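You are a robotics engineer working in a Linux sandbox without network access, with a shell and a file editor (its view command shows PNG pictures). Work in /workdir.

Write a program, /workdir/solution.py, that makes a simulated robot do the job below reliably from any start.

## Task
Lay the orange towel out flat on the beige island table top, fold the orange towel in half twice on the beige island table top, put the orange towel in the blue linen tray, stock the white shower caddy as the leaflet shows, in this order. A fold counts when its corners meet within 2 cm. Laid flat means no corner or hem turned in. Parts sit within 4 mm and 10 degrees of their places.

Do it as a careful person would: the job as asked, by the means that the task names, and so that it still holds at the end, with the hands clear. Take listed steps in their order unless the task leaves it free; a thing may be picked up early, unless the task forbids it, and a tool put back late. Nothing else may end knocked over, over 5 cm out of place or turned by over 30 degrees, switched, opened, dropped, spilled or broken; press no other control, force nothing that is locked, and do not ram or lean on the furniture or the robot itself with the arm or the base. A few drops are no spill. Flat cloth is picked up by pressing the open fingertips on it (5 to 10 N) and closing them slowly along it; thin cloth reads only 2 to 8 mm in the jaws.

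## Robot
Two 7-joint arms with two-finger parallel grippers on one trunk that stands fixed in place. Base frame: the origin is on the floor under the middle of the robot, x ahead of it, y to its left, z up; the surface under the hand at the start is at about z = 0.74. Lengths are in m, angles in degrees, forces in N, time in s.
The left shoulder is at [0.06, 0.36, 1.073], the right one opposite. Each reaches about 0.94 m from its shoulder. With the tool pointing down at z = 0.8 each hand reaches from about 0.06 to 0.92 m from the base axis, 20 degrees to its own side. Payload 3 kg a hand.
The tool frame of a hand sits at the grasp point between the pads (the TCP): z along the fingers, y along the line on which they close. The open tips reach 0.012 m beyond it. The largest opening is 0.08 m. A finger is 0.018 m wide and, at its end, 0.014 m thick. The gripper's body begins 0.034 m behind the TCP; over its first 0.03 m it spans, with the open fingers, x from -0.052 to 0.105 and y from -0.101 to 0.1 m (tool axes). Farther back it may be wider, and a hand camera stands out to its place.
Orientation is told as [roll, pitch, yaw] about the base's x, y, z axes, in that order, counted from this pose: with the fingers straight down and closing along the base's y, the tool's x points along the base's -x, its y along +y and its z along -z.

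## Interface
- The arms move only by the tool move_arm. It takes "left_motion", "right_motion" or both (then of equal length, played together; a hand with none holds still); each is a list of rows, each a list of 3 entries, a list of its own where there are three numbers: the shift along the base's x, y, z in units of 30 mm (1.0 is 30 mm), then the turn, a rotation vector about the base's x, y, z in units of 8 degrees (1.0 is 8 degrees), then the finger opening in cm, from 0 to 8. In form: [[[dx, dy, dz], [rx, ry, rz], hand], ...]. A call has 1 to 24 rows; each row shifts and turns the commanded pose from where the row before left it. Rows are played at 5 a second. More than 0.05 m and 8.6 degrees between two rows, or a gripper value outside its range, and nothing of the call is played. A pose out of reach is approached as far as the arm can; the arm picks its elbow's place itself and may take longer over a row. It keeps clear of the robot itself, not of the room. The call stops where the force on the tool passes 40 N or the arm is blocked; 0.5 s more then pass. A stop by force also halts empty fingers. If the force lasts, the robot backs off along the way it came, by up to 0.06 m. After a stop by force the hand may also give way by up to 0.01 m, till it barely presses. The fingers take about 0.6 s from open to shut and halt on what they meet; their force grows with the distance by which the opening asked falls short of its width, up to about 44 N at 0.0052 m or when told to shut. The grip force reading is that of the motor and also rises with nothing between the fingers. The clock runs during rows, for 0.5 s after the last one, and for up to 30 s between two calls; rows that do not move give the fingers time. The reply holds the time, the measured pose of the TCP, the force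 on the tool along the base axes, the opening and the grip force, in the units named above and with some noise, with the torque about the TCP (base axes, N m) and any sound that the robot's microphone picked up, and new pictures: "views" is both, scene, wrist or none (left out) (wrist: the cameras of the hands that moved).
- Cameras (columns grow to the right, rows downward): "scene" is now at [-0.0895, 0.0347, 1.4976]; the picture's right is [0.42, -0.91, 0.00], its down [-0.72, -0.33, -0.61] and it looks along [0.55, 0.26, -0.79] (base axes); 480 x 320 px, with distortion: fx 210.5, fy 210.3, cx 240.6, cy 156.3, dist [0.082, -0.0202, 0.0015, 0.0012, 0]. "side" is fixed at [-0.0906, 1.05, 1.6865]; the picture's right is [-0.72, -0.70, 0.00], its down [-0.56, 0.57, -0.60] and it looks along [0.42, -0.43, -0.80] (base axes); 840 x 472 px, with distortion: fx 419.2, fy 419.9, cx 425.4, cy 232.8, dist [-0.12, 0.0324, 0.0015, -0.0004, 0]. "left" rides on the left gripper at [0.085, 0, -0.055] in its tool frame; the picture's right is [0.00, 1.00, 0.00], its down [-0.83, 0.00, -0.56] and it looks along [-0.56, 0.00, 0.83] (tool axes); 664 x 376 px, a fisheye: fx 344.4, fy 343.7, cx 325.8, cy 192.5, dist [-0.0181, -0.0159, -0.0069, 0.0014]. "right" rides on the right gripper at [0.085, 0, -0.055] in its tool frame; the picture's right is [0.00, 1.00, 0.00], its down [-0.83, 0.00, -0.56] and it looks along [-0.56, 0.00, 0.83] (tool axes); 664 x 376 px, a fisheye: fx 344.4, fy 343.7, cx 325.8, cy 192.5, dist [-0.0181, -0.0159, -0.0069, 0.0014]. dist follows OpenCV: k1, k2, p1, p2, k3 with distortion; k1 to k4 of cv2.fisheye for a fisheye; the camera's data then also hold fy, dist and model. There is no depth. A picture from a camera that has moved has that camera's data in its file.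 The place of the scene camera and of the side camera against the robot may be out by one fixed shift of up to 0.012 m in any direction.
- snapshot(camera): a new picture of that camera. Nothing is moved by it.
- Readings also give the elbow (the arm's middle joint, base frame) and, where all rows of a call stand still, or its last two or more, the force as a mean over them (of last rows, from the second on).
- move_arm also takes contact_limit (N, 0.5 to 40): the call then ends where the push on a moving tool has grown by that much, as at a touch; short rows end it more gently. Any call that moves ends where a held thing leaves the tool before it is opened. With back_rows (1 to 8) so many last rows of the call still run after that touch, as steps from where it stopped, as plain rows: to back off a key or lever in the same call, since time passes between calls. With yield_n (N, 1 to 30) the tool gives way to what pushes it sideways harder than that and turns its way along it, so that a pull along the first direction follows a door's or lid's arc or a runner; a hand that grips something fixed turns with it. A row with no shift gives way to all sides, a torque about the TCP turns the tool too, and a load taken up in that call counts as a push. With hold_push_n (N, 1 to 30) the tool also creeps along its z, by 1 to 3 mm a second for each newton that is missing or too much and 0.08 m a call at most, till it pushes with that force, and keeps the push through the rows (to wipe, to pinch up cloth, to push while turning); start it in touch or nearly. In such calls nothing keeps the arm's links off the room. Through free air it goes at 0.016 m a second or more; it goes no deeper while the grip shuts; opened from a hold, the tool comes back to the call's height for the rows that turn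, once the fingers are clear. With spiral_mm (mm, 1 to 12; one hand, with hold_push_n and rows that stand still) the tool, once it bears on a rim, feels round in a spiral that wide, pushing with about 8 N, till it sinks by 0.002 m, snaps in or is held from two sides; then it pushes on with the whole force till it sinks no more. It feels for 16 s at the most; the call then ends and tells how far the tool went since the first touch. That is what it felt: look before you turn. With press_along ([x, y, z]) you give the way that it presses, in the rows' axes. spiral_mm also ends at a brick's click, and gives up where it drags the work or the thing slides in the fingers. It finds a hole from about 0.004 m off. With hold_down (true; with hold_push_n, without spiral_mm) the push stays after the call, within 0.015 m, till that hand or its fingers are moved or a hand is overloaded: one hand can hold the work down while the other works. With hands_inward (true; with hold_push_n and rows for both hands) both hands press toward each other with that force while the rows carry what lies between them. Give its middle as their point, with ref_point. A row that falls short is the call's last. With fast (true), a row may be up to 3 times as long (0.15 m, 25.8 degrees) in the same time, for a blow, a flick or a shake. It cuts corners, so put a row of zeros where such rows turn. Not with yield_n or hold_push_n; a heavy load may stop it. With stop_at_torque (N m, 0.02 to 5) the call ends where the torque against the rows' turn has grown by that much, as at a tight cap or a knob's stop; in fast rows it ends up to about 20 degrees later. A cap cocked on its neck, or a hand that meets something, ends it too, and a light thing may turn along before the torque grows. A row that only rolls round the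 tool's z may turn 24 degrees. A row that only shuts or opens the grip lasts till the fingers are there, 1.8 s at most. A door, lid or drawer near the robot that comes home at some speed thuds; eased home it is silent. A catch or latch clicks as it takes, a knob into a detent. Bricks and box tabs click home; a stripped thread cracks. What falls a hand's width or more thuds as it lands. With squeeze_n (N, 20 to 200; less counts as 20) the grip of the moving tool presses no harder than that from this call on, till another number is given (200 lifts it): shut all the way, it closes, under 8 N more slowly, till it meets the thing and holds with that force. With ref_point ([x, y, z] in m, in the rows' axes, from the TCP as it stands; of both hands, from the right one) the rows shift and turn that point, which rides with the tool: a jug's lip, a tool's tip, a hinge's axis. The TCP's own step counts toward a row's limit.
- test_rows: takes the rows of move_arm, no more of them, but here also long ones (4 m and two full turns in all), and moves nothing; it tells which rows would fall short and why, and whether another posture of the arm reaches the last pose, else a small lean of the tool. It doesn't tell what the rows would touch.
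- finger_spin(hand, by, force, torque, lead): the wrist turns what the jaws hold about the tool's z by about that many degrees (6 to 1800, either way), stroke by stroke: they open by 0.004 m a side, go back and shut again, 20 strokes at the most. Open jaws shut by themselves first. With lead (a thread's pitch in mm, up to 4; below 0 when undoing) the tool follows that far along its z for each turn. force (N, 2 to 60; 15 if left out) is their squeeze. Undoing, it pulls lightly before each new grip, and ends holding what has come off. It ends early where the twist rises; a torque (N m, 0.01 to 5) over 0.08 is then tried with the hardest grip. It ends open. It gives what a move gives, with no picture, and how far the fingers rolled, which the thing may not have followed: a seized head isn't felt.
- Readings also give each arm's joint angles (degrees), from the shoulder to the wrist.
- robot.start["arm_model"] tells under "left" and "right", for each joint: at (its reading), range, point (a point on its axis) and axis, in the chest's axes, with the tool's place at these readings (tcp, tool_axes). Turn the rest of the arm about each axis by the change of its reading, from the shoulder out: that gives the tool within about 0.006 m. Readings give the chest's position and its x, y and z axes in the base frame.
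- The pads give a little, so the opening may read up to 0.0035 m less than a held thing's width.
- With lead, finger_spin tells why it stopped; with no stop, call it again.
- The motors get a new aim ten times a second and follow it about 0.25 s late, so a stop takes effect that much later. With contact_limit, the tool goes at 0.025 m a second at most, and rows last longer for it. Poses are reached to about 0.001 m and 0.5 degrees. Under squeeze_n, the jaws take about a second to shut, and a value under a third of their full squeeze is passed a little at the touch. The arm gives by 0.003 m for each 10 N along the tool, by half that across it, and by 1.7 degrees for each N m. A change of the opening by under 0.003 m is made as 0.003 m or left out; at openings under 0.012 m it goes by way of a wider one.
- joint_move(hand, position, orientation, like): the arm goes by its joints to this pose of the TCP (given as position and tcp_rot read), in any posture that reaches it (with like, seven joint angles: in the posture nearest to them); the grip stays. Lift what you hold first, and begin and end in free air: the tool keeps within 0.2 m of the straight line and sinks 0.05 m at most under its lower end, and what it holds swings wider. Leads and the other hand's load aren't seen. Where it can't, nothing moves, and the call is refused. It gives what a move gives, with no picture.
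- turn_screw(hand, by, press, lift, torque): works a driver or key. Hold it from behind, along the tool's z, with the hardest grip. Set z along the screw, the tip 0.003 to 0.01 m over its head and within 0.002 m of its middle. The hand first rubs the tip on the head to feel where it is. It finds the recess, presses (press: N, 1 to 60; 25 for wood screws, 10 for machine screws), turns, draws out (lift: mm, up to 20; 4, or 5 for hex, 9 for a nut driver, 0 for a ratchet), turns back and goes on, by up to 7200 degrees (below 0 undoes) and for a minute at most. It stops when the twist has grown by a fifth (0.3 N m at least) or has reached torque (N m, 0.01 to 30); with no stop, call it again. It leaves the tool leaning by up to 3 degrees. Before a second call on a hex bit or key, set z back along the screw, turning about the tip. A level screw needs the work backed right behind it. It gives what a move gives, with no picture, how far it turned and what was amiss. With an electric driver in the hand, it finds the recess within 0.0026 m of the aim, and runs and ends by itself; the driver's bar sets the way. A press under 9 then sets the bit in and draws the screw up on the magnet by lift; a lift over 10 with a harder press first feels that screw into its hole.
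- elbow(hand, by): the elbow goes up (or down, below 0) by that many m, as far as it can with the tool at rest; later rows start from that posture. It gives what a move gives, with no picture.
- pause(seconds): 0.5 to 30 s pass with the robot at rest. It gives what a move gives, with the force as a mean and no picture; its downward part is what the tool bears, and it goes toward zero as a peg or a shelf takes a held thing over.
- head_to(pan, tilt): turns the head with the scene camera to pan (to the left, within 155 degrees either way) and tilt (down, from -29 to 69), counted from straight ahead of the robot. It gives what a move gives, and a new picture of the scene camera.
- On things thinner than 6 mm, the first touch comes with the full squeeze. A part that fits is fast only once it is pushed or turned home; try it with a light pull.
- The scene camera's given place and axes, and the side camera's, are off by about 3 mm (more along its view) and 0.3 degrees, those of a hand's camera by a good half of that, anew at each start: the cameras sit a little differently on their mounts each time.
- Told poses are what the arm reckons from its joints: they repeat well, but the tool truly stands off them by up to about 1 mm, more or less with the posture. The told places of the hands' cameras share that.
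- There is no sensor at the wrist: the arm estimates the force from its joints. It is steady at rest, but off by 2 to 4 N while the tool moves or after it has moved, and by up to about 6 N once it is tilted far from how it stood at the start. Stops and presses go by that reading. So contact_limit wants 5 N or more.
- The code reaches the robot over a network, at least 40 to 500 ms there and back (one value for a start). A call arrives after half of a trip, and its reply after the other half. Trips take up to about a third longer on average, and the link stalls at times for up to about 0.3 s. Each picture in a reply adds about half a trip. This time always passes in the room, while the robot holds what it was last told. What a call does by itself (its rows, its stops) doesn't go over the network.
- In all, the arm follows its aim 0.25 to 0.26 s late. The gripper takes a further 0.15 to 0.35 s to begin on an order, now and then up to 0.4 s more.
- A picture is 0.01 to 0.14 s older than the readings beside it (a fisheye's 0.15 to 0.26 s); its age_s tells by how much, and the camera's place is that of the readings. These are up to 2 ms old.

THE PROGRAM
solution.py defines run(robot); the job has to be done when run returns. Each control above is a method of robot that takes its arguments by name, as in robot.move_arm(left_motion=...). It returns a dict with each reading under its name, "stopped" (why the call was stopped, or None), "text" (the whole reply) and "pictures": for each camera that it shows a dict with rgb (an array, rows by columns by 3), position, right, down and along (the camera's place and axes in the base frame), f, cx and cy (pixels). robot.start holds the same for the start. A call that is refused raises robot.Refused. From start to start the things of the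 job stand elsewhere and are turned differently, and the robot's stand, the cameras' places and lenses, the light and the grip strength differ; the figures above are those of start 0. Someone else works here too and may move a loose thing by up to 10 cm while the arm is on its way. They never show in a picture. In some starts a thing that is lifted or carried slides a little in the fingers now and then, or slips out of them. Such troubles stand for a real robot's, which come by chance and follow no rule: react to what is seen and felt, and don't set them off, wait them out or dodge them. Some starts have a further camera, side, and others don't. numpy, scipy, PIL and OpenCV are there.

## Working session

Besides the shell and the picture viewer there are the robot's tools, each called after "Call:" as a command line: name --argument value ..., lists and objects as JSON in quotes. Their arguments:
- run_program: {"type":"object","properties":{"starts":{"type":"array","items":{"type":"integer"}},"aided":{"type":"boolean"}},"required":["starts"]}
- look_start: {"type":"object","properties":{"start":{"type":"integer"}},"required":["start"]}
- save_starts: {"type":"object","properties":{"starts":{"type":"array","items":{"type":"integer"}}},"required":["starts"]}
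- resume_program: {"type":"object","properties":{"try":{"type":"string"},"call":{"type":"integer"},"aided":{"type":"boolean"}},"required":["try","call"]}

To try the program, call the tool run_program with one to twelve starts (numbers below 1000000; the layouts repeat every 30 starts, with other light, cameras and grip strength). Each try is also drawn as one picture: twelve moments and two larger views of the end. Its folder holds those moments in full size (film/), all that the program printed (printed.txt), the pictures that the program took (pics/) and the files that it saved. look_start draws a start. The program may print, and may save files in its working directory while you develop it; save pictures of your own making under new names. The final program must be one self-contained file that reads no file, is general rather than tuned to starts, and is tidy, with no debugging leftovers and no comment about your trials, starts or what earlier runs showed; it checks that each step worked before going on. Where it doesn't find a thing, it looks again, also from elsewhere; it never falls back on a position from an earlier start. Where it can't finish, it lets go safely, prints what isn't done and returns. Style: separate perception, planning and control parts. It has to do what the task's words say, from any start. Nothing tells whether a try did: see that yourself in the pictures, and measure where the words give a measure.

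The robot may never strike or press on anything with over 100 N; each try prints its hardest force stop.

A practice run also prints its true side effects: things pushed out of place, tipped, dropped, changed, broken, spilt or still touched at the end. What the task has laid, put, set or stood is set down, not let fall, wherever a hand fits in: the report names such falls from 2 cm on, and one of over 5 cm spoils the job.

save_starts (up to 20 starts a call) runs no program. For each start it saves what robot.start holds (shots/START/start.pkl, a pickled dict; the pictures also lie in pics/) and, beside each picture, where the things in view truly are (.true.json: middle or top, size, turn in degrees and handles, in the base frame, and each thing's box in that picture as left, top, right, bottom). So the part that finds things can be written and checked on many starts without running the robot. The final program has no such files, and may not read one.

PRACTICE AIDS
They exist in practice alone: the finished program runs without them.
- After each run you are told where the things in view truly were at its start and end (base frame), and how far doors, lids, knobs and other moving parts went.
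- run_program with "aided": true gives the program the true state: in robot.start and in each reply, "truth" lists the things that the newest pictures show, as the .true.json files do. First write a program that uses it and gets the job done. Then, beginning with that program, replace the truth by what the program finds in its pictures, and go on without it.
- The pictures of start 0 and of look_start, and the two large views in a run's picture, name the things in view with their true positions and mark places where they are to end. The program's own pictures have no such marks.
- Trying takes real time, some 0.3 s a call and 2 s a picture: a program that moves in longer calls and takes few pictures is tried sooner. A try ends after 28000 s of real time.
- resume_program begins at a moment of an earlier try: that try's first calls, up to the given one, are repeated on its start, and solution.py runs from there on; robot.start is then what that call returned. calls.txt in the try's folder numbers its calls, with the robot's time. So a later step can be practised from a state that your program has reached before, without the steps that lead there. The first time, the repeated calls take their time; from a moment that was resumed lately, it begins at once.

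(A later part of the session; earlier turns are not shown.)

```bash
cd /workdir && cat src/c_plan.py src/d_arms.py
```

```text
# ======================================================================================================
# Planning
# ======================================================================================================

SHOULDERS = {LEFT: np.array([0.06, 0.36, 1.073]), RIGHT: np.array([0.06, -0.36, 1.073])}
INWARD = {LEFT: -1, RIGHT: 1}
OTHER = {LEFT: RIGHT, RIGHT: LEFT}
SHORTEST_SPAN, LONGEST_SPAN = 0.245, 0.70
MOST_TWIST = 152.0
SIGHT_ANGLE = 23.0


# ---- What the arms can reach -------------------------------------------------------------------------

def span(hand, pose):
    """The distance from the shoulder to the wrist that a pose asks for."""
    along = pose[1][:, 2]
    back = SHOULDERS[hand] - (pose[0] - 0.207 * along)
    return np.hypot(back @ along, norm(np.cross(back, along)) - 0.088)


def middle_yaw(hand, place):
    """The yaw at which the last joint stands in the middle of its range."""
    return heading(place - SHOULDERS[hand]) + 45 * INWARD[hand]


def lean_and_yaw(hand, pose):
    """A pose's rotation as a lean (a rotation vector) after a yaw that the wrist reaches without a full turn."""
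    along = pose[1][:, 2]
    lean = unit(np.cross(-Z, along)) * np.degrees(np.arccos(np.clip(-along[2], -1, 1)))
    middle = middle_yaw(hand, pose[0])
    return lean, middle + wrap(heading(-(turn(-lean) @ pose[1])[:, 0]) - middle)


def strain(hand, pose):
    """By how many m the pose stretches or cramps the arm too much; 0 if it is in easy reach."""
    length = span(hand, pose)
    return max(0.0, length - LONGEST_SPAN, SHORTEST_SPAN - length)


def twist(hand, pose):
    return abs(lean_and_yaw(hand, pose)[1] - middle_yaw(hand, pose[0]))


def eased(hand, place, yaw):
    """The pose at a place that leans least, away from the shoulder or toward it, and is in easy reach."""
    middle = middle_yaw(hand, place)
    upright = tool(middle + np.clip(wrap(yaw - middle), -MOST_TWIST, MOST_TWIST))
    axis = unit(np.cross(-Z, place - SHOULDERS[hand]))
    poses = ((place, turn(axis * lean) @ upright) for lean in sorted(range(-50, 61, 2), key=abs))
    return min(poses, key=lambda pose: strain(hand, pose))


def pressing(hand, place, yaw, freedom=45):
    """A pose in reach with both fingertips level, as near as can be to upright at that yaw."""
    def cost(option):
        pose = place, tool(yaw + option[0], option[1])
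        return abs(option[0]) / 30 + abs(option[1]) / 15 + 300 * strain(hand, pose) + max(0, twist(hand, pose) - MOST_TWIST)

    change, pitch = min(itertools.product(range(-freedom, freedom + 1, 15), range(-25, 41, 5)), key=cost)
    return place, tool(yaw + change, pitch)


def apart(middle, gap, splay=0.0):
    """Poses of both hands at the ends of a line along y, facing each other and turned by splay to the robot."""
    return {hand: eased(hand, middle - Y * side * gap / 2, side * (90 + angle))
            for (hand, side), angle in zip(INWARD.items(), np.broadcast_to(splay, 2))}


def along_crease(middle, gap, pitch=0.0, yaw=0.0):
    """Poses of both hands on a crease, their fingers pitched toward the robot as far as both arms allow."""
    line = toward(yaw + 90)

    def poses(option):
        return {hand: (middle - line * side * gap / 2, turn(line * option[0]) @ tool(yaw + 90 * side, -lean))
                for (hand, side), lean in zip(INWARD.items(), option[1:])}

    def cost(option):
        return abs(option[0] - pitch) + 0.7 * sum(option[1:]) + 3000 * sum(strain(*each) for each in poses(option).items())

    return poses(min(itertools.product(np.arange(-20, 56, 5), (3, 9, 15), (3, 9, 15)), key=cost))


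def viewpoint(hand, target, yaw, distance, slant=0.0):
    """A pose whose camera has the target in the clear part of its picture, seen as steeply as reach allows."""
    def pose(angle):
        rotation = tool(yaw, SIGHT_ANGLE - angle)
        return target - rotation @ (turn(-SIGHT_ANGLE * Y) @ Z * distance + CAMERA_PLACE), rotation

    return min(map(pose, np.arange(slant, slant + 45, 3)), key=lambda either: strain(hand, either))


def rows_between(hand, start, end, count):
    """So many poses from after start up to end; the wrist goes the way round that it can."""
    (lean0, yaw0), (lean1, yaw1) = lean_and_yaw(hand, start), lean_and_yaw(hand, end)
    return [(start[0] + (end[0] - start[0]) * share, turn(lean0 + (lean1 - lean0) * share) @ tool(yaw0 + (yaw1 - yaw0) * share))
            for share in np.arange(1, count + 1) / count]


def rows_needed(hand, start, end, step, angle_step):
    """How many rows it takes to keep each within the step and the angle step."""
    poses = [start, *rows_between(hand, start, end, 6)]
    angle = 6 * max(norm(turn_between(a[1], b[1])) for a, b in zip(poses, poses[1:]))
    return max(1, int(np.ceil(max(norm(end[0] - start[0]) / step, angle / angle_step))))


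def raised(pose, height):
    return pose[0] + Z * height, pose[1]


class Table:
    """Where the work goes on: the front edge, the tray, and the free lane for the towel to the tray's left."""

    def __init__(self, edge, tray):
        self.edge, self.tray = edge, tray
        self.lane = tray.corners[:, 1].max() + TOWEL_WIDTH / 2 + 0.028

    def spot(self, ahead, aside, z):
        """The point so far beyond the front edge and to the left of the lane's middle."""
        return np.array([self.edge + ahead, self.lane + aside, z])

    def is_free(self, place):
        """Whether the fingers can press down there: on the table beside the tray, or well inside the tray."""
        in_tray = Solid(self.tray.middle, (*TRAY_SIZE / 2, 1), self.tray.rotation).distance(place) < -0.06
        return in_tray or place[0] > self.edge - 0.008 and place[1] > self.lane - 0.165

    def rest(self, hand):
        """A pose that keeps the hand out of the lane and out of the other camera's way."""
        return eased(hand, self.spot(0.14, -0.33 * INWARD[hand], 1.02), 45 * INWARD[hand])


# ---- The towel ---------------------------------------------------------------------------------------

def corner_grasp(hand, corner, change=0.0):
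    """The pose that pinches up a ridge along a corner's bisector, or turned from it by so much."""
    place = at_height(corner.tip + toward(corner.inward) * 0.034, TABLE_Z + 0.015)
    return pressing(hand, place, corner.inward + change, 0 if change else 45)


def first_hold(outline, table):
    """The hand and the place by which to pick the towel up: the cleanest corner in reach, or else its middle."""
    for corner in (*outline.corners(), Corner(outline.points[::50].mean(0), 0.0, np.inf)):
        for hand in sorted(INWARD, key=lambda either: INWARD[either] * (corner.tip[1] - table.lane + 0.08)):
            if table.is_free(corner.tip) and not strain(hand, corner_grasp(hand, corner)):
                return hand, corner
    raise Trouble("no part of the towel is in reach")


def flat_sheet(outline):
    """The outline's rectangle if it has the towel's full size, with straight sides and no corner turned in."""
    try:
        sheet = Rectangle(outline)
    except Trouble:
        return None
    full = np.abs(sheet.size - (TOWEL_LENGTH, TOWEL_WIDTH - 0.005)).max() < 0.012
    return sheet if full and sheet.bulge < 0.012 and sheet.corner_gaps.max() < 0.009 else None


def folded_sheet(outline, size, slack):
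    """The outline's rectangle; it has the given size only if the layers lie true on each other."""
    sheet = Rectangle(outline)
    if (sheet.size - size).max() > slack or (size - sheet.size).max() > 0.025 or sheet.bulge > 0.012 + slack:
        raise Trouble(f"the layers do not meet: the towel measures {np.round(sheet.extent, 3)} m")
    return sheet


def short_hem(outline, inward, table):
    """Two clean corners, by hand, that end a short hem from which the cloth lies toward that heading."""
    corners = [corner for corner in outline.corners() if corner.flaw < 35 and table.is_free(corner.tip)]
    for left, right in itertools.permutations(corners, 2):
        hem = {LEFT: left, RIGHT: right}
        line = left.tip - right.tip
        if 0.23 < norm(line) < 0.315 and abs(heading(line) - 90) < 30 and all(
                abs(wrap(corner.inward - heading(toward(inward) + Y * INWARD[hand]))) < 35
                and not strain(hand, corner_grasp(hand, corner))
                for hand, corner in hem.items()):
            return hem
    return None


# ======================================================================================================
# Control
# ======================================================================================================

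OPEN, SHUT = 0.08, 0.0
EASY_POSTURES = {LEFT: [0, 0, 0, 110, 0, 70, 0], RIGHT: [45, 10, 0, 110, 0, 60, 0]}


class Arms:
    """The robot's two arms, driven by poses."""

    def __init__(self, robot):
        self.robot, self.reading = robot, robot.start
        self.grips = {hand: OPEN if self.opening(hand) > 0.02 else SHUT for hand in INWARD}
        self.mounts = {hand: np.zeros(6) for hand in INWARD}

    def pose(self, hand):
        roll, pitch, yaw = self.reading[hand + "_tcp_rot"]
        return np.array(self.reading[hand + "_position"], float), tool(yaw, pitch, roll)

    def place(self, hand):
        return self.pose(hand)[0]

    def opening(self, hand):
        return self.reading[hand + "_opening"]

    def holds(self, hand):
        return self.grips[hand] == SHUT and self.opening(hand) > 0.002

    def is_wound(self, hand):
        """Whether the elbow has drifted far to a side."""
        return abs(self.reading[hand + "_joint angles"][2]) > 45

    def _call(self, control, **arguments):
        try:
            return getattr(self.robot, control)(**arguments)
        except self.robot.Refused as refusal:
            raise Trouble(f"{control} was refused: {refusal}") from refusal

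    def _rows(self, hand, poses, grips):
        return [[((b[0] - a[0]) / 0.03).tolist(), (turn_between(a[1], b[1]) / 8).tolist(), float(grip) * 100]
                for a, b, grip in zip([self.pose(hand), *poses], poses, grips)]

    def _play(self, rows, **options):
        """Play the rows of one or both hands; returns why they were stopped, or None."""
        for first in range(0, len(next(iter(rows.values()))), 24):
            self.reading = self._call("move_arm", **options,
                                      **{hand + "_motion": own[first:first + 24] for hand, own in rows.items()})
            if self.reading["stopped"]:
                break
        return self.reading["stopped"]

    def move(self, *goals, step=0.045, grip=None, within=0.025, **options):
        """Go through the goals, each a dict of hands and poses.  Returns whether a contact limit ended it."""
        hands = list(goals[0])
        paths = {hand: [self.pose(hand)] for hand in hands}
        for goal in goals:
            count = max(rows_needed(hand, paths[hand][-1], goal[hand], step, 8.2) for hand in hands)
            for hand in hands:
                paths[hand] += rows_between(hand, paths[hand][-1], goal[hand], count)
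        if grip is not None:
            self.grips.update(dict.fromkeys(hands, grip))
        holding = [hand for hand in hands if self.holds(hand) and grip is None]
        stop = self._play({hand: self._rows(hand, path[1:], itertools.repeat(self.grips[hand]))
                           for hand, path in paths.items()}, **options)
        for hand in holding:
            if not self.holds(hand):
                raise Trouble(f"the {hand} hand lost what it held")
        if stop and "contact_limit" in options and "as was asked" in stop:
            return True
        if stop:
            raise Trouble(stop)
        for hand in hands:
            if norm(self.place(hand) - goals[-1][hand][0]) > within:
                raise Trouble(f"the {hand} hand fell short of its goal")
        return False

    def follow(self, hand, *poses, **options):
        return self.move(*({hand: pose} for pose in poses), **options)

    def fingers(self, hands, grips, **options):
        """Stand still for one row for each of the openings."""
        self.grips.update(dict.fromkeys(hands, grips[-1]))
        return self._play({hand: self._rows(hand, [self.pose(hand)] * len(grips), grips) for hand in hands}, **options)

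    def open_aside(self, hand, opening, shift, **options):
        """Open the fingers bit by bit while the hand shifts, so that one of them stays where it is."""
        (place, rotation), shares = self.pose(hand), np.arange(1, 13) / 12
        self.grips[hand] = opening
        grips = self.opening(hand) + shares * (opening - self.opening(hand))
        self._play({hand: self._rows(hand, [(place + shift * share, rotation) for share in shares], grips)}, **options)

    def wait(self, hand, rows):
        self.fingers([hand], [self.grips[hand]] * rows)

    def travel(self, goal, height=0.92, **options):
        """Go to the goal by way of a height at which the hands clear everything on the table."""
        def lifted(poses):
            return {hand: raised(pose, max(0.0, height - pose[0][2])) for hand, pose in poses.items()}

        start = {hand: self.pose(hand) for hand in goal}
        stops = [lifted(poses) for poses in (start, goal) if any(pose[0][2] < height - 0.005 for pose in poses.values())]
        self.move(*stops, goal, **options)

    def unwind(self, hand, pose):
        """Go to a pose in free air, bringing the elbow and the wrist back to an easy posture."""
        self.travel({hand: raised(self.pose(hand), max(0.0, 0.95 - self.place(hand)[2]))}, within=0.1)
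        angles = Rotation.from_matrix(pose[1] @ tool()).as_euler("xyz", degrees=True)
        try:
            self.reading = self._call("joint_move", hand=hand, position=pose[0].tolist(), orientation=angles.tolist(),
                                      like=EASY_POSTURES[hand])
        except Trouble:
            self.follow(hand, pose, within=0.1)

    def reaches(self, hand, poses):
        """Whether the arm would get through these poses from where it stands."""
        path = [self.pose(hand)]
        for pose in poses:
            path += rows_between(hand, path[-1], pose, rows_needed(hand, path[-1], pose, 1.0, 75.0))
        rows = self._rows(hand, path[1:25], itertools.repeat(self.grips[hand]))
        return "every row is in reach" in self._call("test_rows", **{hand + "_motion": rows})["text"]

    def look(self, hand):
        picture = self._call("snapshot", camera=hand)["pictures"][hand]
        return View(picture, self.opening(hand), self.mounts[hand])

    def look_from(self, hand, pose, **options):
        self.travel({hand: pose}, within=0.1, **options)
        self.wait(hand, 1)
        return self.look(hand)


def survey_table(arms, near=()):
    """Find the tray and the table's front edge."""
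    for ahead, aside in (*near, (0.52, -0.1), (0.5, 0.2), (0.55, -0.45), (0.7, -0.2)):
        target = np.array([ahead, aside, TRAY_RIM_Z])
        try:
            for _ in range(3):
                outline = Outline(arms.look_from(RIGHT, viewpoint(RIGHT, target, 90, 0.42), grip=OPEN), "blue", TRAY_RIM_Z)
                if norm(outline.middle - target) < 0.05 and not outline.hidden.any():
                    tray = Rectangle(outline)
                    if np.abs(tray.size - TRAY_SIZE).max() < 0.02:
                        return Table(front_edge(outline.view, tray), tray)
                target = outline.middle
        except Trouble as trouble:
            print(f"Looking again for the tray: {trouble}")
    raise Trouble("the linen tray was not found")
```

```bash
cd /workdir && cat src/e_towel.py src/z_dev.py dev/x4.py dev/fl.sh
```

```text
class TowelWork:
    """Laying the towel flat, folding it and putting it in the tray."""

    LAYER = 0.004
    PINCHES = {1: (0.055, 8), 2: (0.065, 14), 4: (OPEN, 22)}  # by layers: the opening and the push in N

    def __init__(self, arms, table):
        self.arms, self.table, self.spot = arms, table, table.spot

    def do(self):
        """Lay the towel flat, fold it twice and put it in the tray; where a step fails, begin again."""
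        for _ in range(4):
            sheet = self.lay_flat()
            try:
                half = self.turn_quarter(self.fold(sheet, layers=1, aside=0.0))
                return self.put_in_tray(self.fold(half, layers=2, aside=-0.015))
            except Trouble as trouble:
                print(f"Beginning again with the towel: {trouble}")
                self.gather()
        raise Trouble("the towel could not be folded and put in the tray")

    # ---- Small skills --------------------------------------------------------------------------------

    def look(self, near, distance=0.48, z=TABLE_Z + 0.004):
        """The towel's outline from above, by the hand that gets the steeper view."""
        arms = self.arms
        for hand in INWARD:
            if arms.is_wound(hand):
                arms.unwind(hand, self.table.rest(hand))
        for _ in range(3):
            poses = {hand: viewpoint(hand, at_height(near, z), 90 * side, distance) for hand, side in INWARD.items()}
            handicap = {LEFT: float(near[1] < self.table.lane - 0.12), RIGHT: 0.1}
            hand = min(poses, key=lambda either: INWARD[either] * poses[either][1][1, 2] + handicap[either])
            if norm((arms.place(OTHER[hand]) - poses[hand][0])[:2]) < 0.25:
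                arms.travel({OTHER[hand]: self.table.rest(OTHER[hand])}, grip=OPEN, within=0.1)
            arms.travel({hand: poses[hand], OTHER[hand]: self.table.rest(OTHER[hand])}, grip=OPEN, within=0.1)
            outline = Outline(arms.look(hand), "orange", z)
            if not outline.hidden.any() or norm((outline.middle - near)[:2]) < 0.04:
                break
            near = outline.middle
        return outline

    def pinch(self, poses, layers=1):
        """Press the open fingertips on the cloth and close them along it, till they hold all its layers."""
        arms, hands, (opening, push) = self.arms, list(poses), self.PINCHES[layers]
        poses = {hand: (at_height(place, self.pressing_height(layers)), rotation) for hand, (place, rotation) in poses.items()}
        arms.travel({hand: raised(pose, 0.06) for hand, pose in poses.items()}, height=0.88, grip=opening, within=0.012)
        for attempt in range(3):
            arms.move({hand: raised(pose, 0.025) for hand, pose in poses.items()}, grip=opening, within=0.015)
            arms.move(poses, contact_limit=12)
            arms.fingers(hands, [opening] * (2 + layers) + [SHUT] * 2, hold_push_n=push + 3 * attempt)
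            if all(arms.opening(hand) > (layers - 0.1) * self.LAYER - 0.0008 * (layers == 1) for hand in hands):
                return
            arms.fingers(hands, [SHUT, opening, opening], hold_push_n=push)
            opening = min(OPEN, opening + 0.008)
        arms.move({hand: raised(arms.pose(hand), 0.05) for hand in hands})
        raise Trouble("the fingers did not get hold of the cloth")

    def pressing_height(self, layers):
        return TABLE_Z + 0.0135 + layers * 0.0046

    def check_layers(self, hands, layers):
        if any(self.arms.opening(hand) < (layers - 0.45) * self.LAYER for hand in hands):
            raise Trouble("a layer of the towel slipped out of the fingers")

    def pinch_corner(self, hand, corner):
        """Pinch a corner, turned from its bisector as far as it takes to keep clear of the other hand."""
        for change in (0, 20, -20, 40, -40):
            grasp = corner_grasp(hand, corner, change)
            if self.arms.reaches(hand, [raised(grasp, height) for height in (0.16, 0.13, 0.1, 0.07, 0.04, 0.01)]):
                return self.pinch({hand: grasp})
        raise Trouble(f"the {hand} hand cannot get at the corner")

    def release(self, hands, openings=(0.04,)):
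        self.arms.fingers(hands, openings)
        self.arms.move({hand: raised(self.arms.pose(hand), 0.08) for hand in hands}, within=0.05)

    def stretch(self, goal):
        """Move the hands apart till the cloth between them is taut; returns their distance."""
        self.arms.move(goal, contact_limit=5, within=0.05)
        return norm(self.arms.place(LEFT) - self.arms.place(RIGHT))

    def slide(self, start, end, yaw, turn_by=0.0, layers=1):
        """Press the open fingertips on the cloth and take it along over the table."""
        arms = self.arms
        start, end = (at_height(place, self.pressing_height(layers)) for place in (start, end))
        hand = min(INWARD, key=lambda either: strain(either, (end, tool())) + 0.01 * (either == RIGHT))
        yaw = min(yaw, yaw - 180, yaw + 180, key=lambda either: abs(either + turn_by / 2 - middle_yaw(hand, end)))
        first = (start, tool(yaw) if turn_by else pressing(hand, end, yaw, 0)[1])
        arms.travel({hand: raised(first, 0.06), OTHER[hand]: self.table.rest(OTHER[hand])}, height=0.88, grip=OPEN)
        arms.follow(hand, raised(first, 0.012), first)
        arms.fingers([hand], [OPEN] * 3, hold_push_n=7)
        arms.follow(hand, (at_height(end, arms.place(hand)[2]), turn(turn_by * Z) @ first[1]), step=0.01, hold_push_n=7)
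        arms.follow(hand, raised(arms.pose(hand), 0.08), within=0.05)

    def gather(self):
        """Lay whatever cloth the hands hold down in the lane, and let go."""
        arms = self.arms
        hands = [hand for hand in INWARD if arms.holds(hand)]
        for hand in set(INWARD) - set(hands):
            arms.fingers([hand], [OPEN])
            arms.unwind(hand, self.table.rest(hand))
        if hands:
            def goal(ahead, z):
                middle = self.spot(ahead, 0, z)
                return apart(middle, 0.2) if len(hands) == 2 else {hands[0]: eased(hands[0], middle, 90 * INWARD[hands[0]])}

            arms.move({hand: raised(arms.pose(hand), max(0.0, 1.0 - arms.place(hand)[2])) for hand in hands},
                      goal(0.25, 1.25), goal(0.3, 1.15), goal(0.12, 0.80), within=0.1)
            self.release(hands)

    # ---- Laying it flat ------------------------------------------------------------------------------

    def lay_flat(self):
        """Draw the towel up over the table's edge by a short hem till it lies flat; returns its rectangle.

        A corner that was pinched on the wrong face comes out twisted.  The trailing corners come out
        clean, though, and by way of them the far corners get clean too.
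        """
        outline = None
        for _ in range(10):
            try:
                outline = outline or self.look(self.spot(0.24, 0.02, 0))
                sheet, near_hem = flat_sheet(outline), short_hem(outline, 0, self.table)
                if sheet:
                    return sheet
                if near_hem:
                    self.take_corners(near_hem, -45)
                    self.lay_toward_robot()
                    outline = self.look(self.spot(0.16, 0, 0))
                far_hem = short_hem(outline, 180, self.table)
                if far_hem:
                    self.take_corners(far_hem, 45)
                else:
                    self.take_short_hem(self.take_diagonal(outline))
                self.draw_over_edge(45 if far_hem else (45, 0))
                outline = self.pull_in()
            except Trouble as trouble:
                print(f"Laying the towel flat, once more: {trouble}")
                self.gather()
                outline = None
        raise Trouble("the towel could not be laid flat")

    def take_diagonal(self, outline):
        """Pick the towel up and pass it from hand to hand by its lowest corner, till they hold a diagonal."""
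        arms = self.arms
        holder, corner = first_hold(outline, self.table)
        arms.travel({OTHER[holder]: self.table.rest(OTHER[holder])})
        self.pinch_corner(holder, corner)
        for _ in range(4):
            length = self.take_lowest_corner(holder)
            arms.move({hand: raised(arms.pose(hand), 0.04 if hand == holder else 0.12) for hand in INWARD})
            if length > 0.48:
                return length
            arms.move(apart(self.spot(0.16, -0.06, 1.15), min(0.3, length - 0.1)), within=0.05)
            arms.fingers([holder], [OPEN])
            arms.follow(holder, raised(arms.pose(holder), 0.05), self.table.rest(holder), within=0.05)
            holder = OTHER[holder]
        raise Trouble("the towel does not come to hang by a corner")

    def take_lowest_corner(self, holder):
        """Trail the hanging towel's end on the table and pinch it; returns how far down it hung."""
        arms, spot, taker, away = self.arms, self.spot, OTHER[holder], -INWARD[holder]
        yaw, aside = -90 * away, -0.015 - 0.095 * away
        arms.follow(holder, raised(arms.pose(holder), 0.06))
        arms.move({holder: eased(holder, spot(0.2, -0.03, max(1.0, arms.place(holder)[2])), lean_and_yaw(holder, arms.pose(holder))[1]),
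                   taker: arms.pose(taker)},
                  {holder: eased(holder, spot(0.16, aside, 1.33), yaw), taker: viewpoint(taker, spot(0.16, aside, 0.92), -yaw, 0.42, 75)},
                  within=0.06)
        arms.wait(holder, 4)
        length = hanging_length(arms.look(taker), arms.place(holder))
        held = spot(0.16, aside + (0.16 + 0.38 * length) * away, TABLE_Z + max(0.12, length - 0.18))
        arms.follow(holder, eased(holder, spot(0.16, aside, TABLE_Z + length + 0.03), yaw), eased(holder, held, yaw), step=0.03)
        view = arms.look_from(taker, viewpoint(taker, spot(0.16, aside + 0.06 * away, TABLE_Z), -yaw, 0.31, 20))
        tails = [corner for corner in Outline(view, "orange", TABLE_Z + 0.005).corners()
                 if (held - corner.tip)[1] * away > 0.08 and self.table.is_free(corner.tip)]
        if not tails:
            raise Trouble("the trailing corner does not show")
        self.pinch_corner(taker, min(tails, key=lambda corner: corner.tip[1] * away + 0.0008 * corner.flaw))
        return length

    def take_short_hem(self, length):
        """Lay the stretched diagonal down so that the free corners spread out, and take the nearer one."""
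        arms, spot = self.arms, self.spot

        def diagonal(ahead, z, size, aside=-0.27, yaw=90):
            end = spot(ahead, aside, z)
            return {RIGHT: eased(RIGHT, end, yaw), LEFT: eased(LEFT, end + turn(20 * X) @ Y * size, -90)}

        arms.move(diagonal(0.30, 1.03, length - 0.08, -0.25))
        size = self.stretch(diagonal(0.30, 1.02, length + 0.06, -0.32)) - 0.02
        if size < 0.45:
            raise Trouble("the hands do not hold the two ends of a diagonal")
        arms.move(diagonal(0.39, 0.97, size), diagonal(0.38, 0.92, size), diagonal(0.28, 0.81, size),
                  diagonal(0.15, 0.80, size, yaw=60), step=0.03, within=0.05)
        held = arms.place(RIGHT)
        arms.follow(LEFT, eased(LEFT, spot(0.12, 0.18, 0.90), -90), eased(LEFT, spot(0.10, 0.15, 0.84), -90))
        self.release([LEFT], [0.06])
        view = arms.look_from(LEFT, viewpoint(LEFT, spot(0.27, -0.05, TABLE_Z), -90, 0.34, 20), grip=OPEN)
        flaps = [corner for corner in Outline(view, "orange", TABLE_Z + 0.004).corners() if self.table.is_free(corner.tip)
                 and corner.tip[0] > held[0] + 0.05 and abs(norm((corner.tip - held)[:2]) - 0.25) < 0.055]
        if not flaps:
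            raise Trouble("the corner next to the held one does not show")
        self.pinch_corner(LEFT, flaps[0])
        arms.move({hand: raised(arms.pose(hand), 0.05) for hand in INWARD}, apart(spot(0.22, -0.14, 0.95), 0.22, 25),
                  apart(spot(0.2, -0.09, 1.1), 0.19, 30), within=0.05)

    def take_corners(self, hem, splay):
        arms = self.arms
        self.pinch({hand: corner_grasp(hand, corner) for hand, corner in hem.items()})
        gap = norm(arms.place(LEFT) - arms.place(RIGHT))
        arms.move({hand: raised(arms.pose(hand), 0.05) for hand in hem}, apart(self.spot(0.18, 0, 1.0), gap - 0.02, splay), within=0.05)

    def hang(self, splay):
        """Let the towel hang from the hem between the hands, and pull that hem taut; returns the hands' distance."""
        self.arms.move(apart(self.spot(0.18, 0, 1.27), 0.19, splay), within=0.05)
        self.arms.wait(LEFT, 3)
        gap = self.stretch(apart(self.spot(0.18, 0, 1.27), 0.32, splay)) - 0.006
        if gap > 0.29:
            raise Trouble("the hands do not hold the two ends of a short hem")
        return gap

    def lay_toward_robot(self):
        """Trail the free hem over the table, so that it lies straight with its corners in reach of both hands."""
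        gap = self.hang(-30)
        self.arms.move(apart(self.spot(0.42, 0, 1.23), gap, -30), within=0.1)
        self.arms.move(*(apart(self.spot(ahead, 0, z), gap, -30) for ahead, z in
                         ((0.34, 1.185), (0.12, 1.12), (0.04, 1.0), (0.03, 0.88), (0.06, 0.79))), step=0.03, within=0.05)
        self.release(list(INWARD))

    def draw_over_edge(self, splay):
        """Hang the towel before the table and draw it up over the front edge, which smooths it."""
        arms, spot, gap = self.arms, self.spot, self.hang(splay)
        arms.move(apart(spot(-0.04, 0, 1.27), gap, splay), step=0.03)
        arms.wait(LEFT, 3)
        farthest = max(ahead for ahead in np.arange(0.2, 0.44, 0.01)
                       if all(pose[1][2, 2] < -0.99 for pose in apart(spot(ahead, 0, 0.765), gap, splay).values()))
        arc = [spot(radius * np.cos(np.radians(angle)), 0, TABLE_Z + radius * np.sin(np.radians(angle)))
               for angle, radius in ((95, 0.32), (70, 0.29), (45, 0.28), (22, 0.28))]
        arms.move(*(apart(middle, gap, splay) for middle in (*arc, spot(farthest - 0.03, 0, 0.78), spot(farthest, 0, 0.76))), step=0.03)
        arms.fingers(list(INWARD), [SHUT] * 2, hold_push_n=4)
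        arms.move({hand: (arms.place(hand) - Y * side * 0.004, arms.pose(hand)[1]) for hand, side in INWARD.items()},
                  grip=0.055, step=0.002, hold_push_n=4)
        self.release(list(INWARD), [0.055])

    def pull_in(self):
        """Slide the towel on till none of it hangs over the front edge; returns its outline."""
        edge, lane = self.table.edge, self.table.lane
        reach = max(x for x in np.arange(0.4, 1.0, 0.01) for hand in INWARD
                    if not strain(hand, (np.array([x, lane, 0.755]), tool(0, -20))))
        for _ in range(4):
            outline = self.look(self.spot(0.24, 0, 0))
            far = np.percentile(outline.points[:, 0], 88)
            if outline.points[:, 0].min() > edge + 0.004 or far > edge + TOWEL_LENGTH + 0.03:
                break
            shift = max(0.02, edge + TOWEL_LENGTH + 0.02 - far)
            x = min(far - 0.05, reach - shift)
            across = outline.points[np.abs(outline.points[:, 0] - x) < 0.02, 1]
            self.slide(np.array([x, (across.min() + across.max()) / 2, 0]), np.array([x + shift, lane, 0]), 0)
        return outline

    # ---- Folding it ----------------------------------------------------------------------------------

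    def fold(self, sheet, layers, aside):
        """Pinch up the middle line, let both halves hang before the table and draw them up over its edge."""
        arms, spot, hands = self.arms, self.spot, list(INWARD)
        half, gap = sheet.size[0] / 2, max(0.178, sheet.size[1] - 0.056)
        middle = sheet.middle - sheet.rotation[:, 0] * 0.0005 * layers
        self.pinch(along_crease(at_height(middle, 0.76), gap, yaw=sheet.yaw), layers)
        top, low, pitch = TABLE_Z + half + 0.04, 0.828, 50

        def crease(ahead, z, angle):
            return along_crease(spot(ahead, aside, z), gap, angle)

        arms.move(along_crease(at_height(middle, 0.85), gap, yaw=sheet.yaw), crease(middle[0] - self.table.edge, top, 0),
                  crease(0.07, top, 30), step=0.03)
        self.check_layers(hands, layers)
        arms.move(crease(-0.03, top, pitch), crease(-0.03, low + 0.01, pitch), step=0.035)
        arms.move(*(crease(ahead, low, pitch) for ahead in np.linspace(0.015, half + 0.02, 4)), step=0.02)
        self.check_layers(hands, layers)
        arms.move(crease(half + 0.06, 0.785, 20), crease(half + 0.085, 0.768 + 0.004 * layers, 10), step=0.03)
        arms.fingers(hands, [0.03])
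        arms.move(crease(half + 0.125, 0.775 + 0.004 * layers, 10), crease(half + 0.135, 0.86, 10), step=0.02, within=0.05)
        size = (half + 0.0125 * (layers - 1), sheet.size[1] + 0.003)
        return self.measure(spot(half / 2 + 0.085, aside, 0), size, 2 * layers)

    def turn_quarter(self, sheet):
        """Turn the once folded towel so that its hems point to the tray."""
        self.slide(sheet.middle, self.spot(0.2, 0.02, 0), sheet.yaw - 90, 90 - sheet.yaw, layers=2)
        return self.measure(self.spot(0.2, 0.02, 0), (TOWEL_WIDTH - 0.005, TOWEL_LENGTH / 2 + 0.002), layers=2)

    def measure(self, near, size, layers, slack=0.008):
        return folded_sheet(self.look(near, 0.38, TABLE_Z + self.LAYER * (layers / 2 + 0.5)), np.array(size), slack)

    # ---- Putting it away -----------------------------------------------------------------------------

    def put_in_tray(self, stack):
        """Take all four layers at the hems and draw the stack over the tray's front wall."""
        arms, inward = self.arms, stack.rotation[:, 1]
        grip = stack.middle - inward * (stack.size[1] / 2 - 0.06)
        arms.travel({LEFT: self.table.rest(LEFT)})
        tray = survey_table(arms, [self.table.tray.middle[:2]]).tray
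        self.pinch({RIGHT: pressing(RIGHT, grip, stack.yaw, 0)}, layers=4)

        def over_tray(ahead, z):
            return eased(RIGHT, at_height(tray.middle + tray.rotation[:, 0] * ahead, z), tray.yaw + 90)

        arms.follow(RIGHT, (at_height(grip + inward * 0.03, 0.86), arms.pose(RIGHT)[1]),
                    eased(RIGHT, at_height(grip + inward * 0.06, 0.98), stack.yaw), step=0.035)
        self.check_layers([RIGHT], 4)
        arms.follow(RIGHT, over_tray(-0.12, 0.98), over_tray(-0.215, 0.98), over_tray(-0.215, 0.86), step=0.035)
        arms.follow(RIGHT, over_tray(-0.19, 0.835), over_tray(-0.13, 0.825), over_tray(-0.06, 0.80), over_tray(0.078, 0.795), step=0.025)
        arms.follow(RIGHT, over_tray(0.076, 0.775), step=0.01)
        arms.fingers([RIGHT], [SHUT] * 3, hold_push_n=15)
        arms.open_aside(RIGHT, OPEN, -0.025 * tray.rotation[:, 0], hold_push_n=15)
        self.release([RIGHT], [OPEN])
        stack = self.measure(tray.middle, stack.size[::-1], layers=6, slack=0.012)
        if Solid(tray.middle, (*TRAY_SIZE / 2, 1), tray.rotation).distance(stack.corners).max() > 0:
            raise Trouble("the towel hangs over the tray's rim")



# ---------------- dev ----------------
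import os, pickle, time, traceback, functools
np.set_printoptions(precision=3, suppress=True, linewidth=200)
_log = open('log.txt', 'w'); _T0 = time.time()
START = int(os.getcwd().split('start')[-1]) if 'start' in os.getcwd() else 0
def print(*a): _log.write(' '.join(str(x) for x in a) + '\n'); _log.flush()
class Spy:
    def __init__(s, r): s.r = r; s.start = r.start; s.Refused = r.Refused; s.n = 0; s.truth = {}; s.last = r.start; s.tag = ''
    def __getattr__(s, name):
        def call(**kw):
            out = getattr(s.r, name)(**kw); s.n += 1
            if 'time' in out and 'left_position' in out: s.last = out
            if name in ('move_arm', 'joint_move'):
                hs = [h for h in ('left', 'right') if h + '_motion' in kw or kw.get('hand') == h]
                print(f'  {s.n} t={out["time"]:.0f}', name[0], {k: v for k, v in kw.items() if 'motion' not in k and name == 'move_arm'} or '',
                      *[f'{h[0]}: {out[h+"_position"]} {out[h+"_tcp_rot"]} F{out[h+"_ft_force"]} o={out[h+"_opening"]} j={[round(j) for j in out[h+"_joint angles"]]}' for h in hs], (out['stopped'] or '')[:90])
                extra = [l for l in out['text'].split('\n') if not l.startswith(('time', 'left_', 'right_', 'chest', 'head', 'stopped', 'truth', 'stops so')) and l.strip() and 'joints allow' not in l]
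                if extra and not out['stopped']: print('    TEXT', ' | '.join(extra)[:300])
            if name == 'test_rows': print(f'  {s.n} test', out['text'][:200])
            if out.get('pictures'):
                cam = next(iter(out['pictures'])); tr = {t['name']: t for t in out.get('truth') or [] if 'centre' in t}; s.truth.update(tr)
                pickle.dump(dict(pictures=dict(out['pictures']), truth=out.get('truth'), opening=s.last.get(cam + '_opening'), reading={k: v for k, v in s.last.items() if k.startswith(('left', 'right'))}, mount=np.array(ARMS[0].mounts[cam]) if ARMS and cam in ('left', 'right') else None), open(f'snap_{s.n:03d}_{cam}_{s.tag}.pkl', 'wb'))
                t = tr.get('orange towel')
                print(f'  {s.n} snap {cam} {s.tag}', *( [t['own_corners'], t['lies_open'], t['top_z']] if t and s.tag[:2] != 'c_' else []))
            return out
        return call
ARMS = []; SPY = []
def brief(v):
    if isinstance(v, Corner): return f"C({v.tip[:2]} {v.inward:.0f} {v.flaw:.0f})"
    if isinstance(v, Rectangle): return f'Rect(mid={v.middle[:2]} yaw={v.yaw:.1f} size={v.size*1000} ext={v.extent*1000} gaps={v.corner_gaps*1000} bulge={v.bulge*1000:.1f} whole={v.whole})'
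    if isinstance(v, Outline): return f'Outline(mid={v.middle[:2]} area={v.area/0.141:.3f} hidden={v.hidden.sum()})'
    if isinstance(v, Item): return v.colour
    if isinstance(v, Table): return f'Table(edge={v.edge:.4f} lane={v.lane:.4f} {brief(v.tray)})'
    if isinstance(v, tuple) and len(v) == 2 and getattr(v[1], 'shape', 0) == (3, 3):
        return f'P({np.round(v[0],4).tolist()} z={np.round(v[1][:,2],2).tolist()} x={heading(v[1][:,0]):.1f})'
    if isinstance(v, dict): return '{' + ', '.join(f'{brief(k)}: {brief(x)}' for k, x in v.items()) + '}'
    if isinstance(v, (list, tuple)): return '[' + ', '.join(brief(x) for x in v[:8]) + ']'
    if isinstance(v, float): return f'{v:.4f}'
    return str(v) if isinstance(v, (np.ndarray, str, int, type(None))) else type(v).__name__
def trace(cls, prefix=''):
    for name, f in list(vars(cls).items()):
        if callable(f) and not name.startswith('_') and not isinstance(f, staticmethod):
            def w(self, *a, _f=f, _n=name, **k):
                old = SPY[0].tag; SPY[0].tag = prefix + _n
                print(f'> {_n}', *map(brief, a), *[f'{x}={brief(y)}' for x, y in k.items()], f'real={time.time()-_T0:.0f}')
                try: r = _f(self, *a, **k)
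                except Trouble as e: print(f'! {_n}: {e}'); raise
                finally: SPY[0].tag = old
                if r is not None: print(f'< {_n}', brief(r))
                return r
            setattr(cls, name, w)
_init = Arms.__init__
def _i(self, robot): _init(self, robot); ARMS.append(self)
Arms.__init__ = _i
trace(TowelWork)
if 'CaddyWork' in globals(): trace(CaddyWork, 'c_')
def rect(o):
    try: r = Rectangle(o); print('RECT', brief(r)); return r
    except Trouble as e: print('RECT none')
_real_run = globals().get('run')
def run(robot):
    spy = Spy(robot); SPY.append(spy)
    try: (globals().get('trial') or _real_run)(spy)
    except Exception: print(traceback.format_exc())
    print('END', spy.last['time'], f'real={time.time()-_T0:.0f}')
_look = TowelWork.look
def look(self, *a, **k):
    o = _look(self, *a, **k); rect(o); print('CORNERS', [(c.tip[:2].round(3).tolist(), round(c.inward), round(c.flaw)) for c in o.corners()]); return o
TowelWork.look = look
_td = TowelWork.take_diagonal
def td(self, *a, **k):
    if SPY[0].last['time'] > 200: raise RuntimeError('enough')
    return _td(self, *a, **k)
TowelWork.take_diagonal = td
def trial(robot):
    arms = Arms(robot); table = survey_table(arms); print(brief(table))
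    TowelWork(arms, table).do()
#!/bin/bash
# fl.sh RUN [starts] : one-line flow of each try
for d in $(ls -d runs/$1_start* | sort -V); do s=${d##*start}; if [ -n "$2" ] && [[ ",$2," != *",$s,"* ]]; then continue; fi
echo -n "$s: "; grep -hE "^> (take_diagonal|take_corners|lay_toward_robot|draw_over_edge|fold|turn_quarter|put_in_tray|take_lowest_corner)|^(Laying|Beginning)|^< lay_flat|Error|^END" $d/log.txt | sed -E 's/real=.*//; s/> take_diagonal.*/DIAG/; s/> take_lowest.*/low/; s/> take_corners.*/corners/; s/> lay_toward.*/trail/; s/> draw_over.*/draw/; s/> fold.*/FOLD/; s/> turn_q.*/turn/; s/> put_in.*/TRAY/; s/< lay_flat.*/FLAT/; s/(Laying the towel flat, once more|Beginning again with the towel): (.{1,60}).*/[\2]/' | tr '\n' ' '; echo; done
```

```bash
cd /workdir && cat dev/t3.py dev/t2.py dev/lib2.py dev/v3.py dev/t4.py; ls runs | tail -20; ls runs/029_start30 runs/029_start30/pics | head -60; ls shots | head -40
```

```text
from t2 import *
mounts=pickle.load(open('/workdir/tmp/mounts.pkl','rb'))
def desc(it,p):
    up=p[1][:,2]; tilt=np.degrees(np.arccos(np.clip(up[2],-1,1))); return f't{tilt:.0f} '+(f'up{heading(up):.0f}' if tilt>45 else '')+('' if it.round else f' y{heading(p[1][:,0]):.1f}')
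for s in (starts if len(sys.argv)<2 else map(int,sys.argv[1:])):
    cad,m=mounts[s]; T={}; V={}
    for t in ['over']+[f'survey{i}' for i in range(4)]: V[t],t2=G(s,t,m); T.update(t2)
    c=np.array(T['white shower caddy']['centre']); o=c-[0.561,0.7,0.767]; bias=(cad[0]-c)*[1,1,0]
    print('==',s); P={}
    for it in ITEMS:
        t0=time.time(); p=find_item(it,list(V.values()),o+[0.25,0.35,0],o+[0.7,1.05,0],[caddy_solid(cad)]); P[it]=(p,time.time()-t0)
    for it in ITEMS:
        p,dt=P[it]; t=T[it.name]
        if p is None: print('  ',it.colour,'NOT FOUND',t['centre'],t['tilt']); continue
        others=[caddy_solid(cad)]+[x for j in ITEMS if j is not it and P[j][0] is not None for x in j.solids(P[j][0])]
        vs=[v for v in (G(s,it.colour[:3]+str(y),m)[0] for y in (70,0)) if v]
        if len(vs)<2: vs=[V['survey2'],V['survey3']]+vs
        q=refine_item(it,p,vs,others)
        print(f'   {it.colour:7s}',(p[0]-t['centre']-bias)*1e3,desc(it,p),'| close',None if q is None else ((q[0]-t['centre']-bias)*1e3).round(1).tolist(),'' if q is None else desc(it,q),'| true',t['tilt'],t['yaw'] if t['tilt'] or not it.round else '',f'{dt:.1f}s')
import sys,time,glob,pickle
exec(open('/workdir/src/a_head.py').read()+open('/workdir/src/b_see.py').read())
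np.set_printoptions(precision=1,suppress=True,linewidth=200)
starts=[100,30,35,38,48,49,52,53,56,57,58,42]
def G(s,t,mount=np.zeros(6)):
    fs=glob.glob(f'/workdir/runs/029_start{s}/snap*_{t}.pkl')
    if not fs: return None,{}
    r=pickle.load(open(fs[0],'rb')); return View(next(iter(r['pictures'].values())),0.08,mount),{t['name']:t for t in r['truth'] if 'centre' in t}
def save(n,im): cv2.imwrite('/workdir/tmp/'+n+'.png',np.ascontiguousarray(im[...,::-1]) if im.ndim==3 else im)
if __name__=='__main__':
  res=[]; mounts={}
  for s in starts:
    T={}; V={}
    for t in ['over']+[f'survey{i}' for i in range(4)]+[f'caddy{i}' for i in range(4)]: V[t],t2=G(s,t); T.update(t2)
    c=np.array(T['white shower caddy']['centre']); o=c-[0.561,0.7,0.767]
    t0=time.time(); rough=spot_caddy([V[f'survey{i}'] for i in range(4)],o+[0.27,0.4,0],o+[0.8,1.05,0]); t1=time.time()
    vs=[V[f'caddy{i}'] for i in range(4)]+[V[f'survey{i}'] for i in range(4)]
    a=fit_caddy(rough,vs[1:2],[],np.zeros(6))
    cad,m=fit_caddy(rough,vs,[],np.zeros(6),True); mounts[s]=(cad,m)
    each=[(fit_caddy(cad,[v],[],m) or [[c*np.nan]])[0][0][:2]-c[:2] for v in vs]
    print(s,'rough',(rough[0]-c)[:2]*1e3,'single',(a[0][0]-c)[:2]*1e3,'cal',(cad[0]-c)[:2]*1e3,round(heading(cad[1][:,0]),2),'m',m[:3]*1e3,m[3:]*10,'sd',np.nanstd(each,0)*1e3,round(t1-t0,1),round(time.time()-t1,1))
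    for v in vs[:4]:
        i,px=rim_pixels(v,cad,[],0.0015); r=np.full(len(RIM_POINTS),np.nan); r[i]=(((v.on_level(px,cad[0][2])-cad[0])@cad[1]-RIM_POINTS[i])*RIM_INWARD[i]).sum(1); res.append(r)
  pickle.dump(mounts,open('/workdir/tmp/mounts.pkl','wb'))
  r=np.nanmedian(res,0); k=0; np.set_printoptions(precision=2)
  for it in ITEMS:
    n=24 if it.round else 26; N=RIM_INWARD[k:k+n,:2]; A=np.hstack([N,np.abs(N) if not it.round else np.ones((n,1))]); ok=~np.isnan(r[k:k+n]); print(it.name,np.linalg.lstsq(A[ok],r[k:k+n][ok],rcond=None)[0]*1e3); k+=n
import sys,time,glob,pickle,re
exec(''.join(open(f).read() for f in sorted(glob.glob('/workdir/src/[a-c]_*.py'))))
np.set_printoptions(precision=3,suppress=True,linewidth=200)
def save(n,im): cv2.imwrite('/workdir/tmp/'+n+'.png',np.ascontiguousarray(im[...,::-1]) if im.ndim==3 else im)
def L(f,mount=None):
    r=pickle.load(open(f,'rb')); m=mount if mount is not None else r.get('mount'); m=np.zeros(6) if m is None else m
    v=View(next(iter(r['pictures'].values())),r.get('opening') or 0.08,m); v.rec=r
    return v,{t['name']:t for t in r.get('truth') or [] if 'centre' in t}
from sheet import tile
import sys; sys.path.insert(0,'/workdir/dev')
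from v2 import *
from scipy.spatial.transform import Rotation as Rot
starts=[100,30,35,38,48,49,52,53,56,57,58,42]
def patch(v,p,r=2):
    u=v.project(np.array(p)); x,y=int(round(u[0])),int(round(u[1]))
    if not(r<x<664-r and r<y<376-r): return None
    return np.median(v.rgb[y-r:y+r+1,x-r:x+r+1].reshape(-1,3),0)
canvas=np.full((900,1400,3),255,np.uint8)
for s in starts:
    v,T=G(s,'over'); o=np.array(T['blue linen tray']['centre'])-[0.49,0.015,0.757]
    out=[]
    for tag in ['over','tray','survey0','survey1','caddy1','pin0']:
        v,T2=G(s,tag); T.update(T2)
        im=v.ortho(0.30+o[0],0.75+o[0],-0.1+o[1],1.0+o[1],0.74,0.005).reshape(-1,3).astype(float); im=im[im.max(1)>60]
        sat=1-im.min(1)/im.max(1); k=(sat<0.45)&(im[:,0]>im[:,2]); im=im[k]; im=im[im[:,1]>np.percentile(im[:,1],30)]; t=np.median(im,0); out.append(t.astype(int).tolist())
        px=cv2.blur(v.rgb,(3,3))[130::3,::3].reshape(-1,3).astype(float)+3; px=px[px.max(1)>50]
        l=np.log(px/(t+3)); a=l[:,0]-l[:,1]; b=l[:,2]-l[:,1]
        X=np.clip(700+a*330,0,1399).astype(int); Y=np.clip(420-b*200,0,899).astype(int); canvas[Y,X]=px-3
    print(s,out)
for a in np.arange(-2,2.1,0.5):
    cv2.putText(canvas,str(a),(int(700+a*330),890),0,0.4,(0,0,0)); cv2.putText(canvas,str(a),(0,int(420-a*200)),0,0.4,(0,0,0))
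    for b in np.arange(-2,2.1,0.5): cv2.drawMarker(canvas,(int(700+a*330),int(420-b*200)),(0,0,0),0,6)
save('a',canvas)
from t2 import *
from sheet import tile
COL={'pink':(255,0,128),'purple':(160,0,255),'blue':(0,255,255),'green':(0,255,0),'yellow':(255,255,0),'orange':(255,0,0)}
def over(v):
    im=(v.rgb*np.where(v.usable,1,0.6)[...,None]).astype(np.uint8)
    for c,k in COL.items():
        cs=cv2.findContours(v.mask(c),cv2.RETR_LIST,cv2.CHAIN_APPROX_NONE)[0]; cv2.drawContours(im,cs,-1,k,1)
    return im[::-1,::-1]
if __name__=='__main__':
    save('a',tile([over(G(*a.split(':'))[0]) for a in sys.argv[1:]],3))
033_start69
033_start87
034_start34
034_start39
034_start57
034_start60
034_start66
034_start70
034_start72
034_start75
034_start76
034_start78
034_start81
034_start82
035_start72
036_start76
037_start72
038_start76
039_start76
040_start72
runs/029_start30:
calls.txt
film
film.png
log.txt
pics
printed.txt
snap_01_left_over.pkl
snap_02_right_tray.pkl
snap_03_left_survey0.pkl
snap_04_left_survey1.pkl
snap_05_left_survey2.pkl
snap_06_left_survey3.pkl
snap_07_left_caddy0.pkl
snap_08_left_caddy1.pkl
snap_09_left_caddy2.pkl
snap_10_left_caddy3.pkl
snap_11_left_pin0.pkl
snap_12_left_pin70.pkl
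snap_13_left_yel0.pkl
snap_14_left_yel70.pkl
snap_15_left_ora0.pkl
snap_16_left_pur0.pkl
snap_17_left_pur70.pkl
snap_18_left_gre0.pkl
snap_19_left_blu0.pkl
snap_20_left_blu70.pkl
solution.py

runs/029_start30/pics:
000_left.json
000_left.png
000_right.json
000_right.png
000_scene.json
000_scene.png
000_side.json
000_side.png
002_left.json
002_left.png
003_right.json
003_right.png
006_left.json
006_left.png
010_left.json
010_left.png
013_left.json
013_left.png
017_left.json
017_left.png
020_left.json
020_left.png
024_left.json
024_left.png
027_left.json
027_left.png
031_left.json
031_left.png
034_left.json
034_left.png
0
1
10
11
12
13
14
15
16
17
18
19
2
20
21
22
23
24
25
26
27
28
29
3
4
5
6
7
8
9
```

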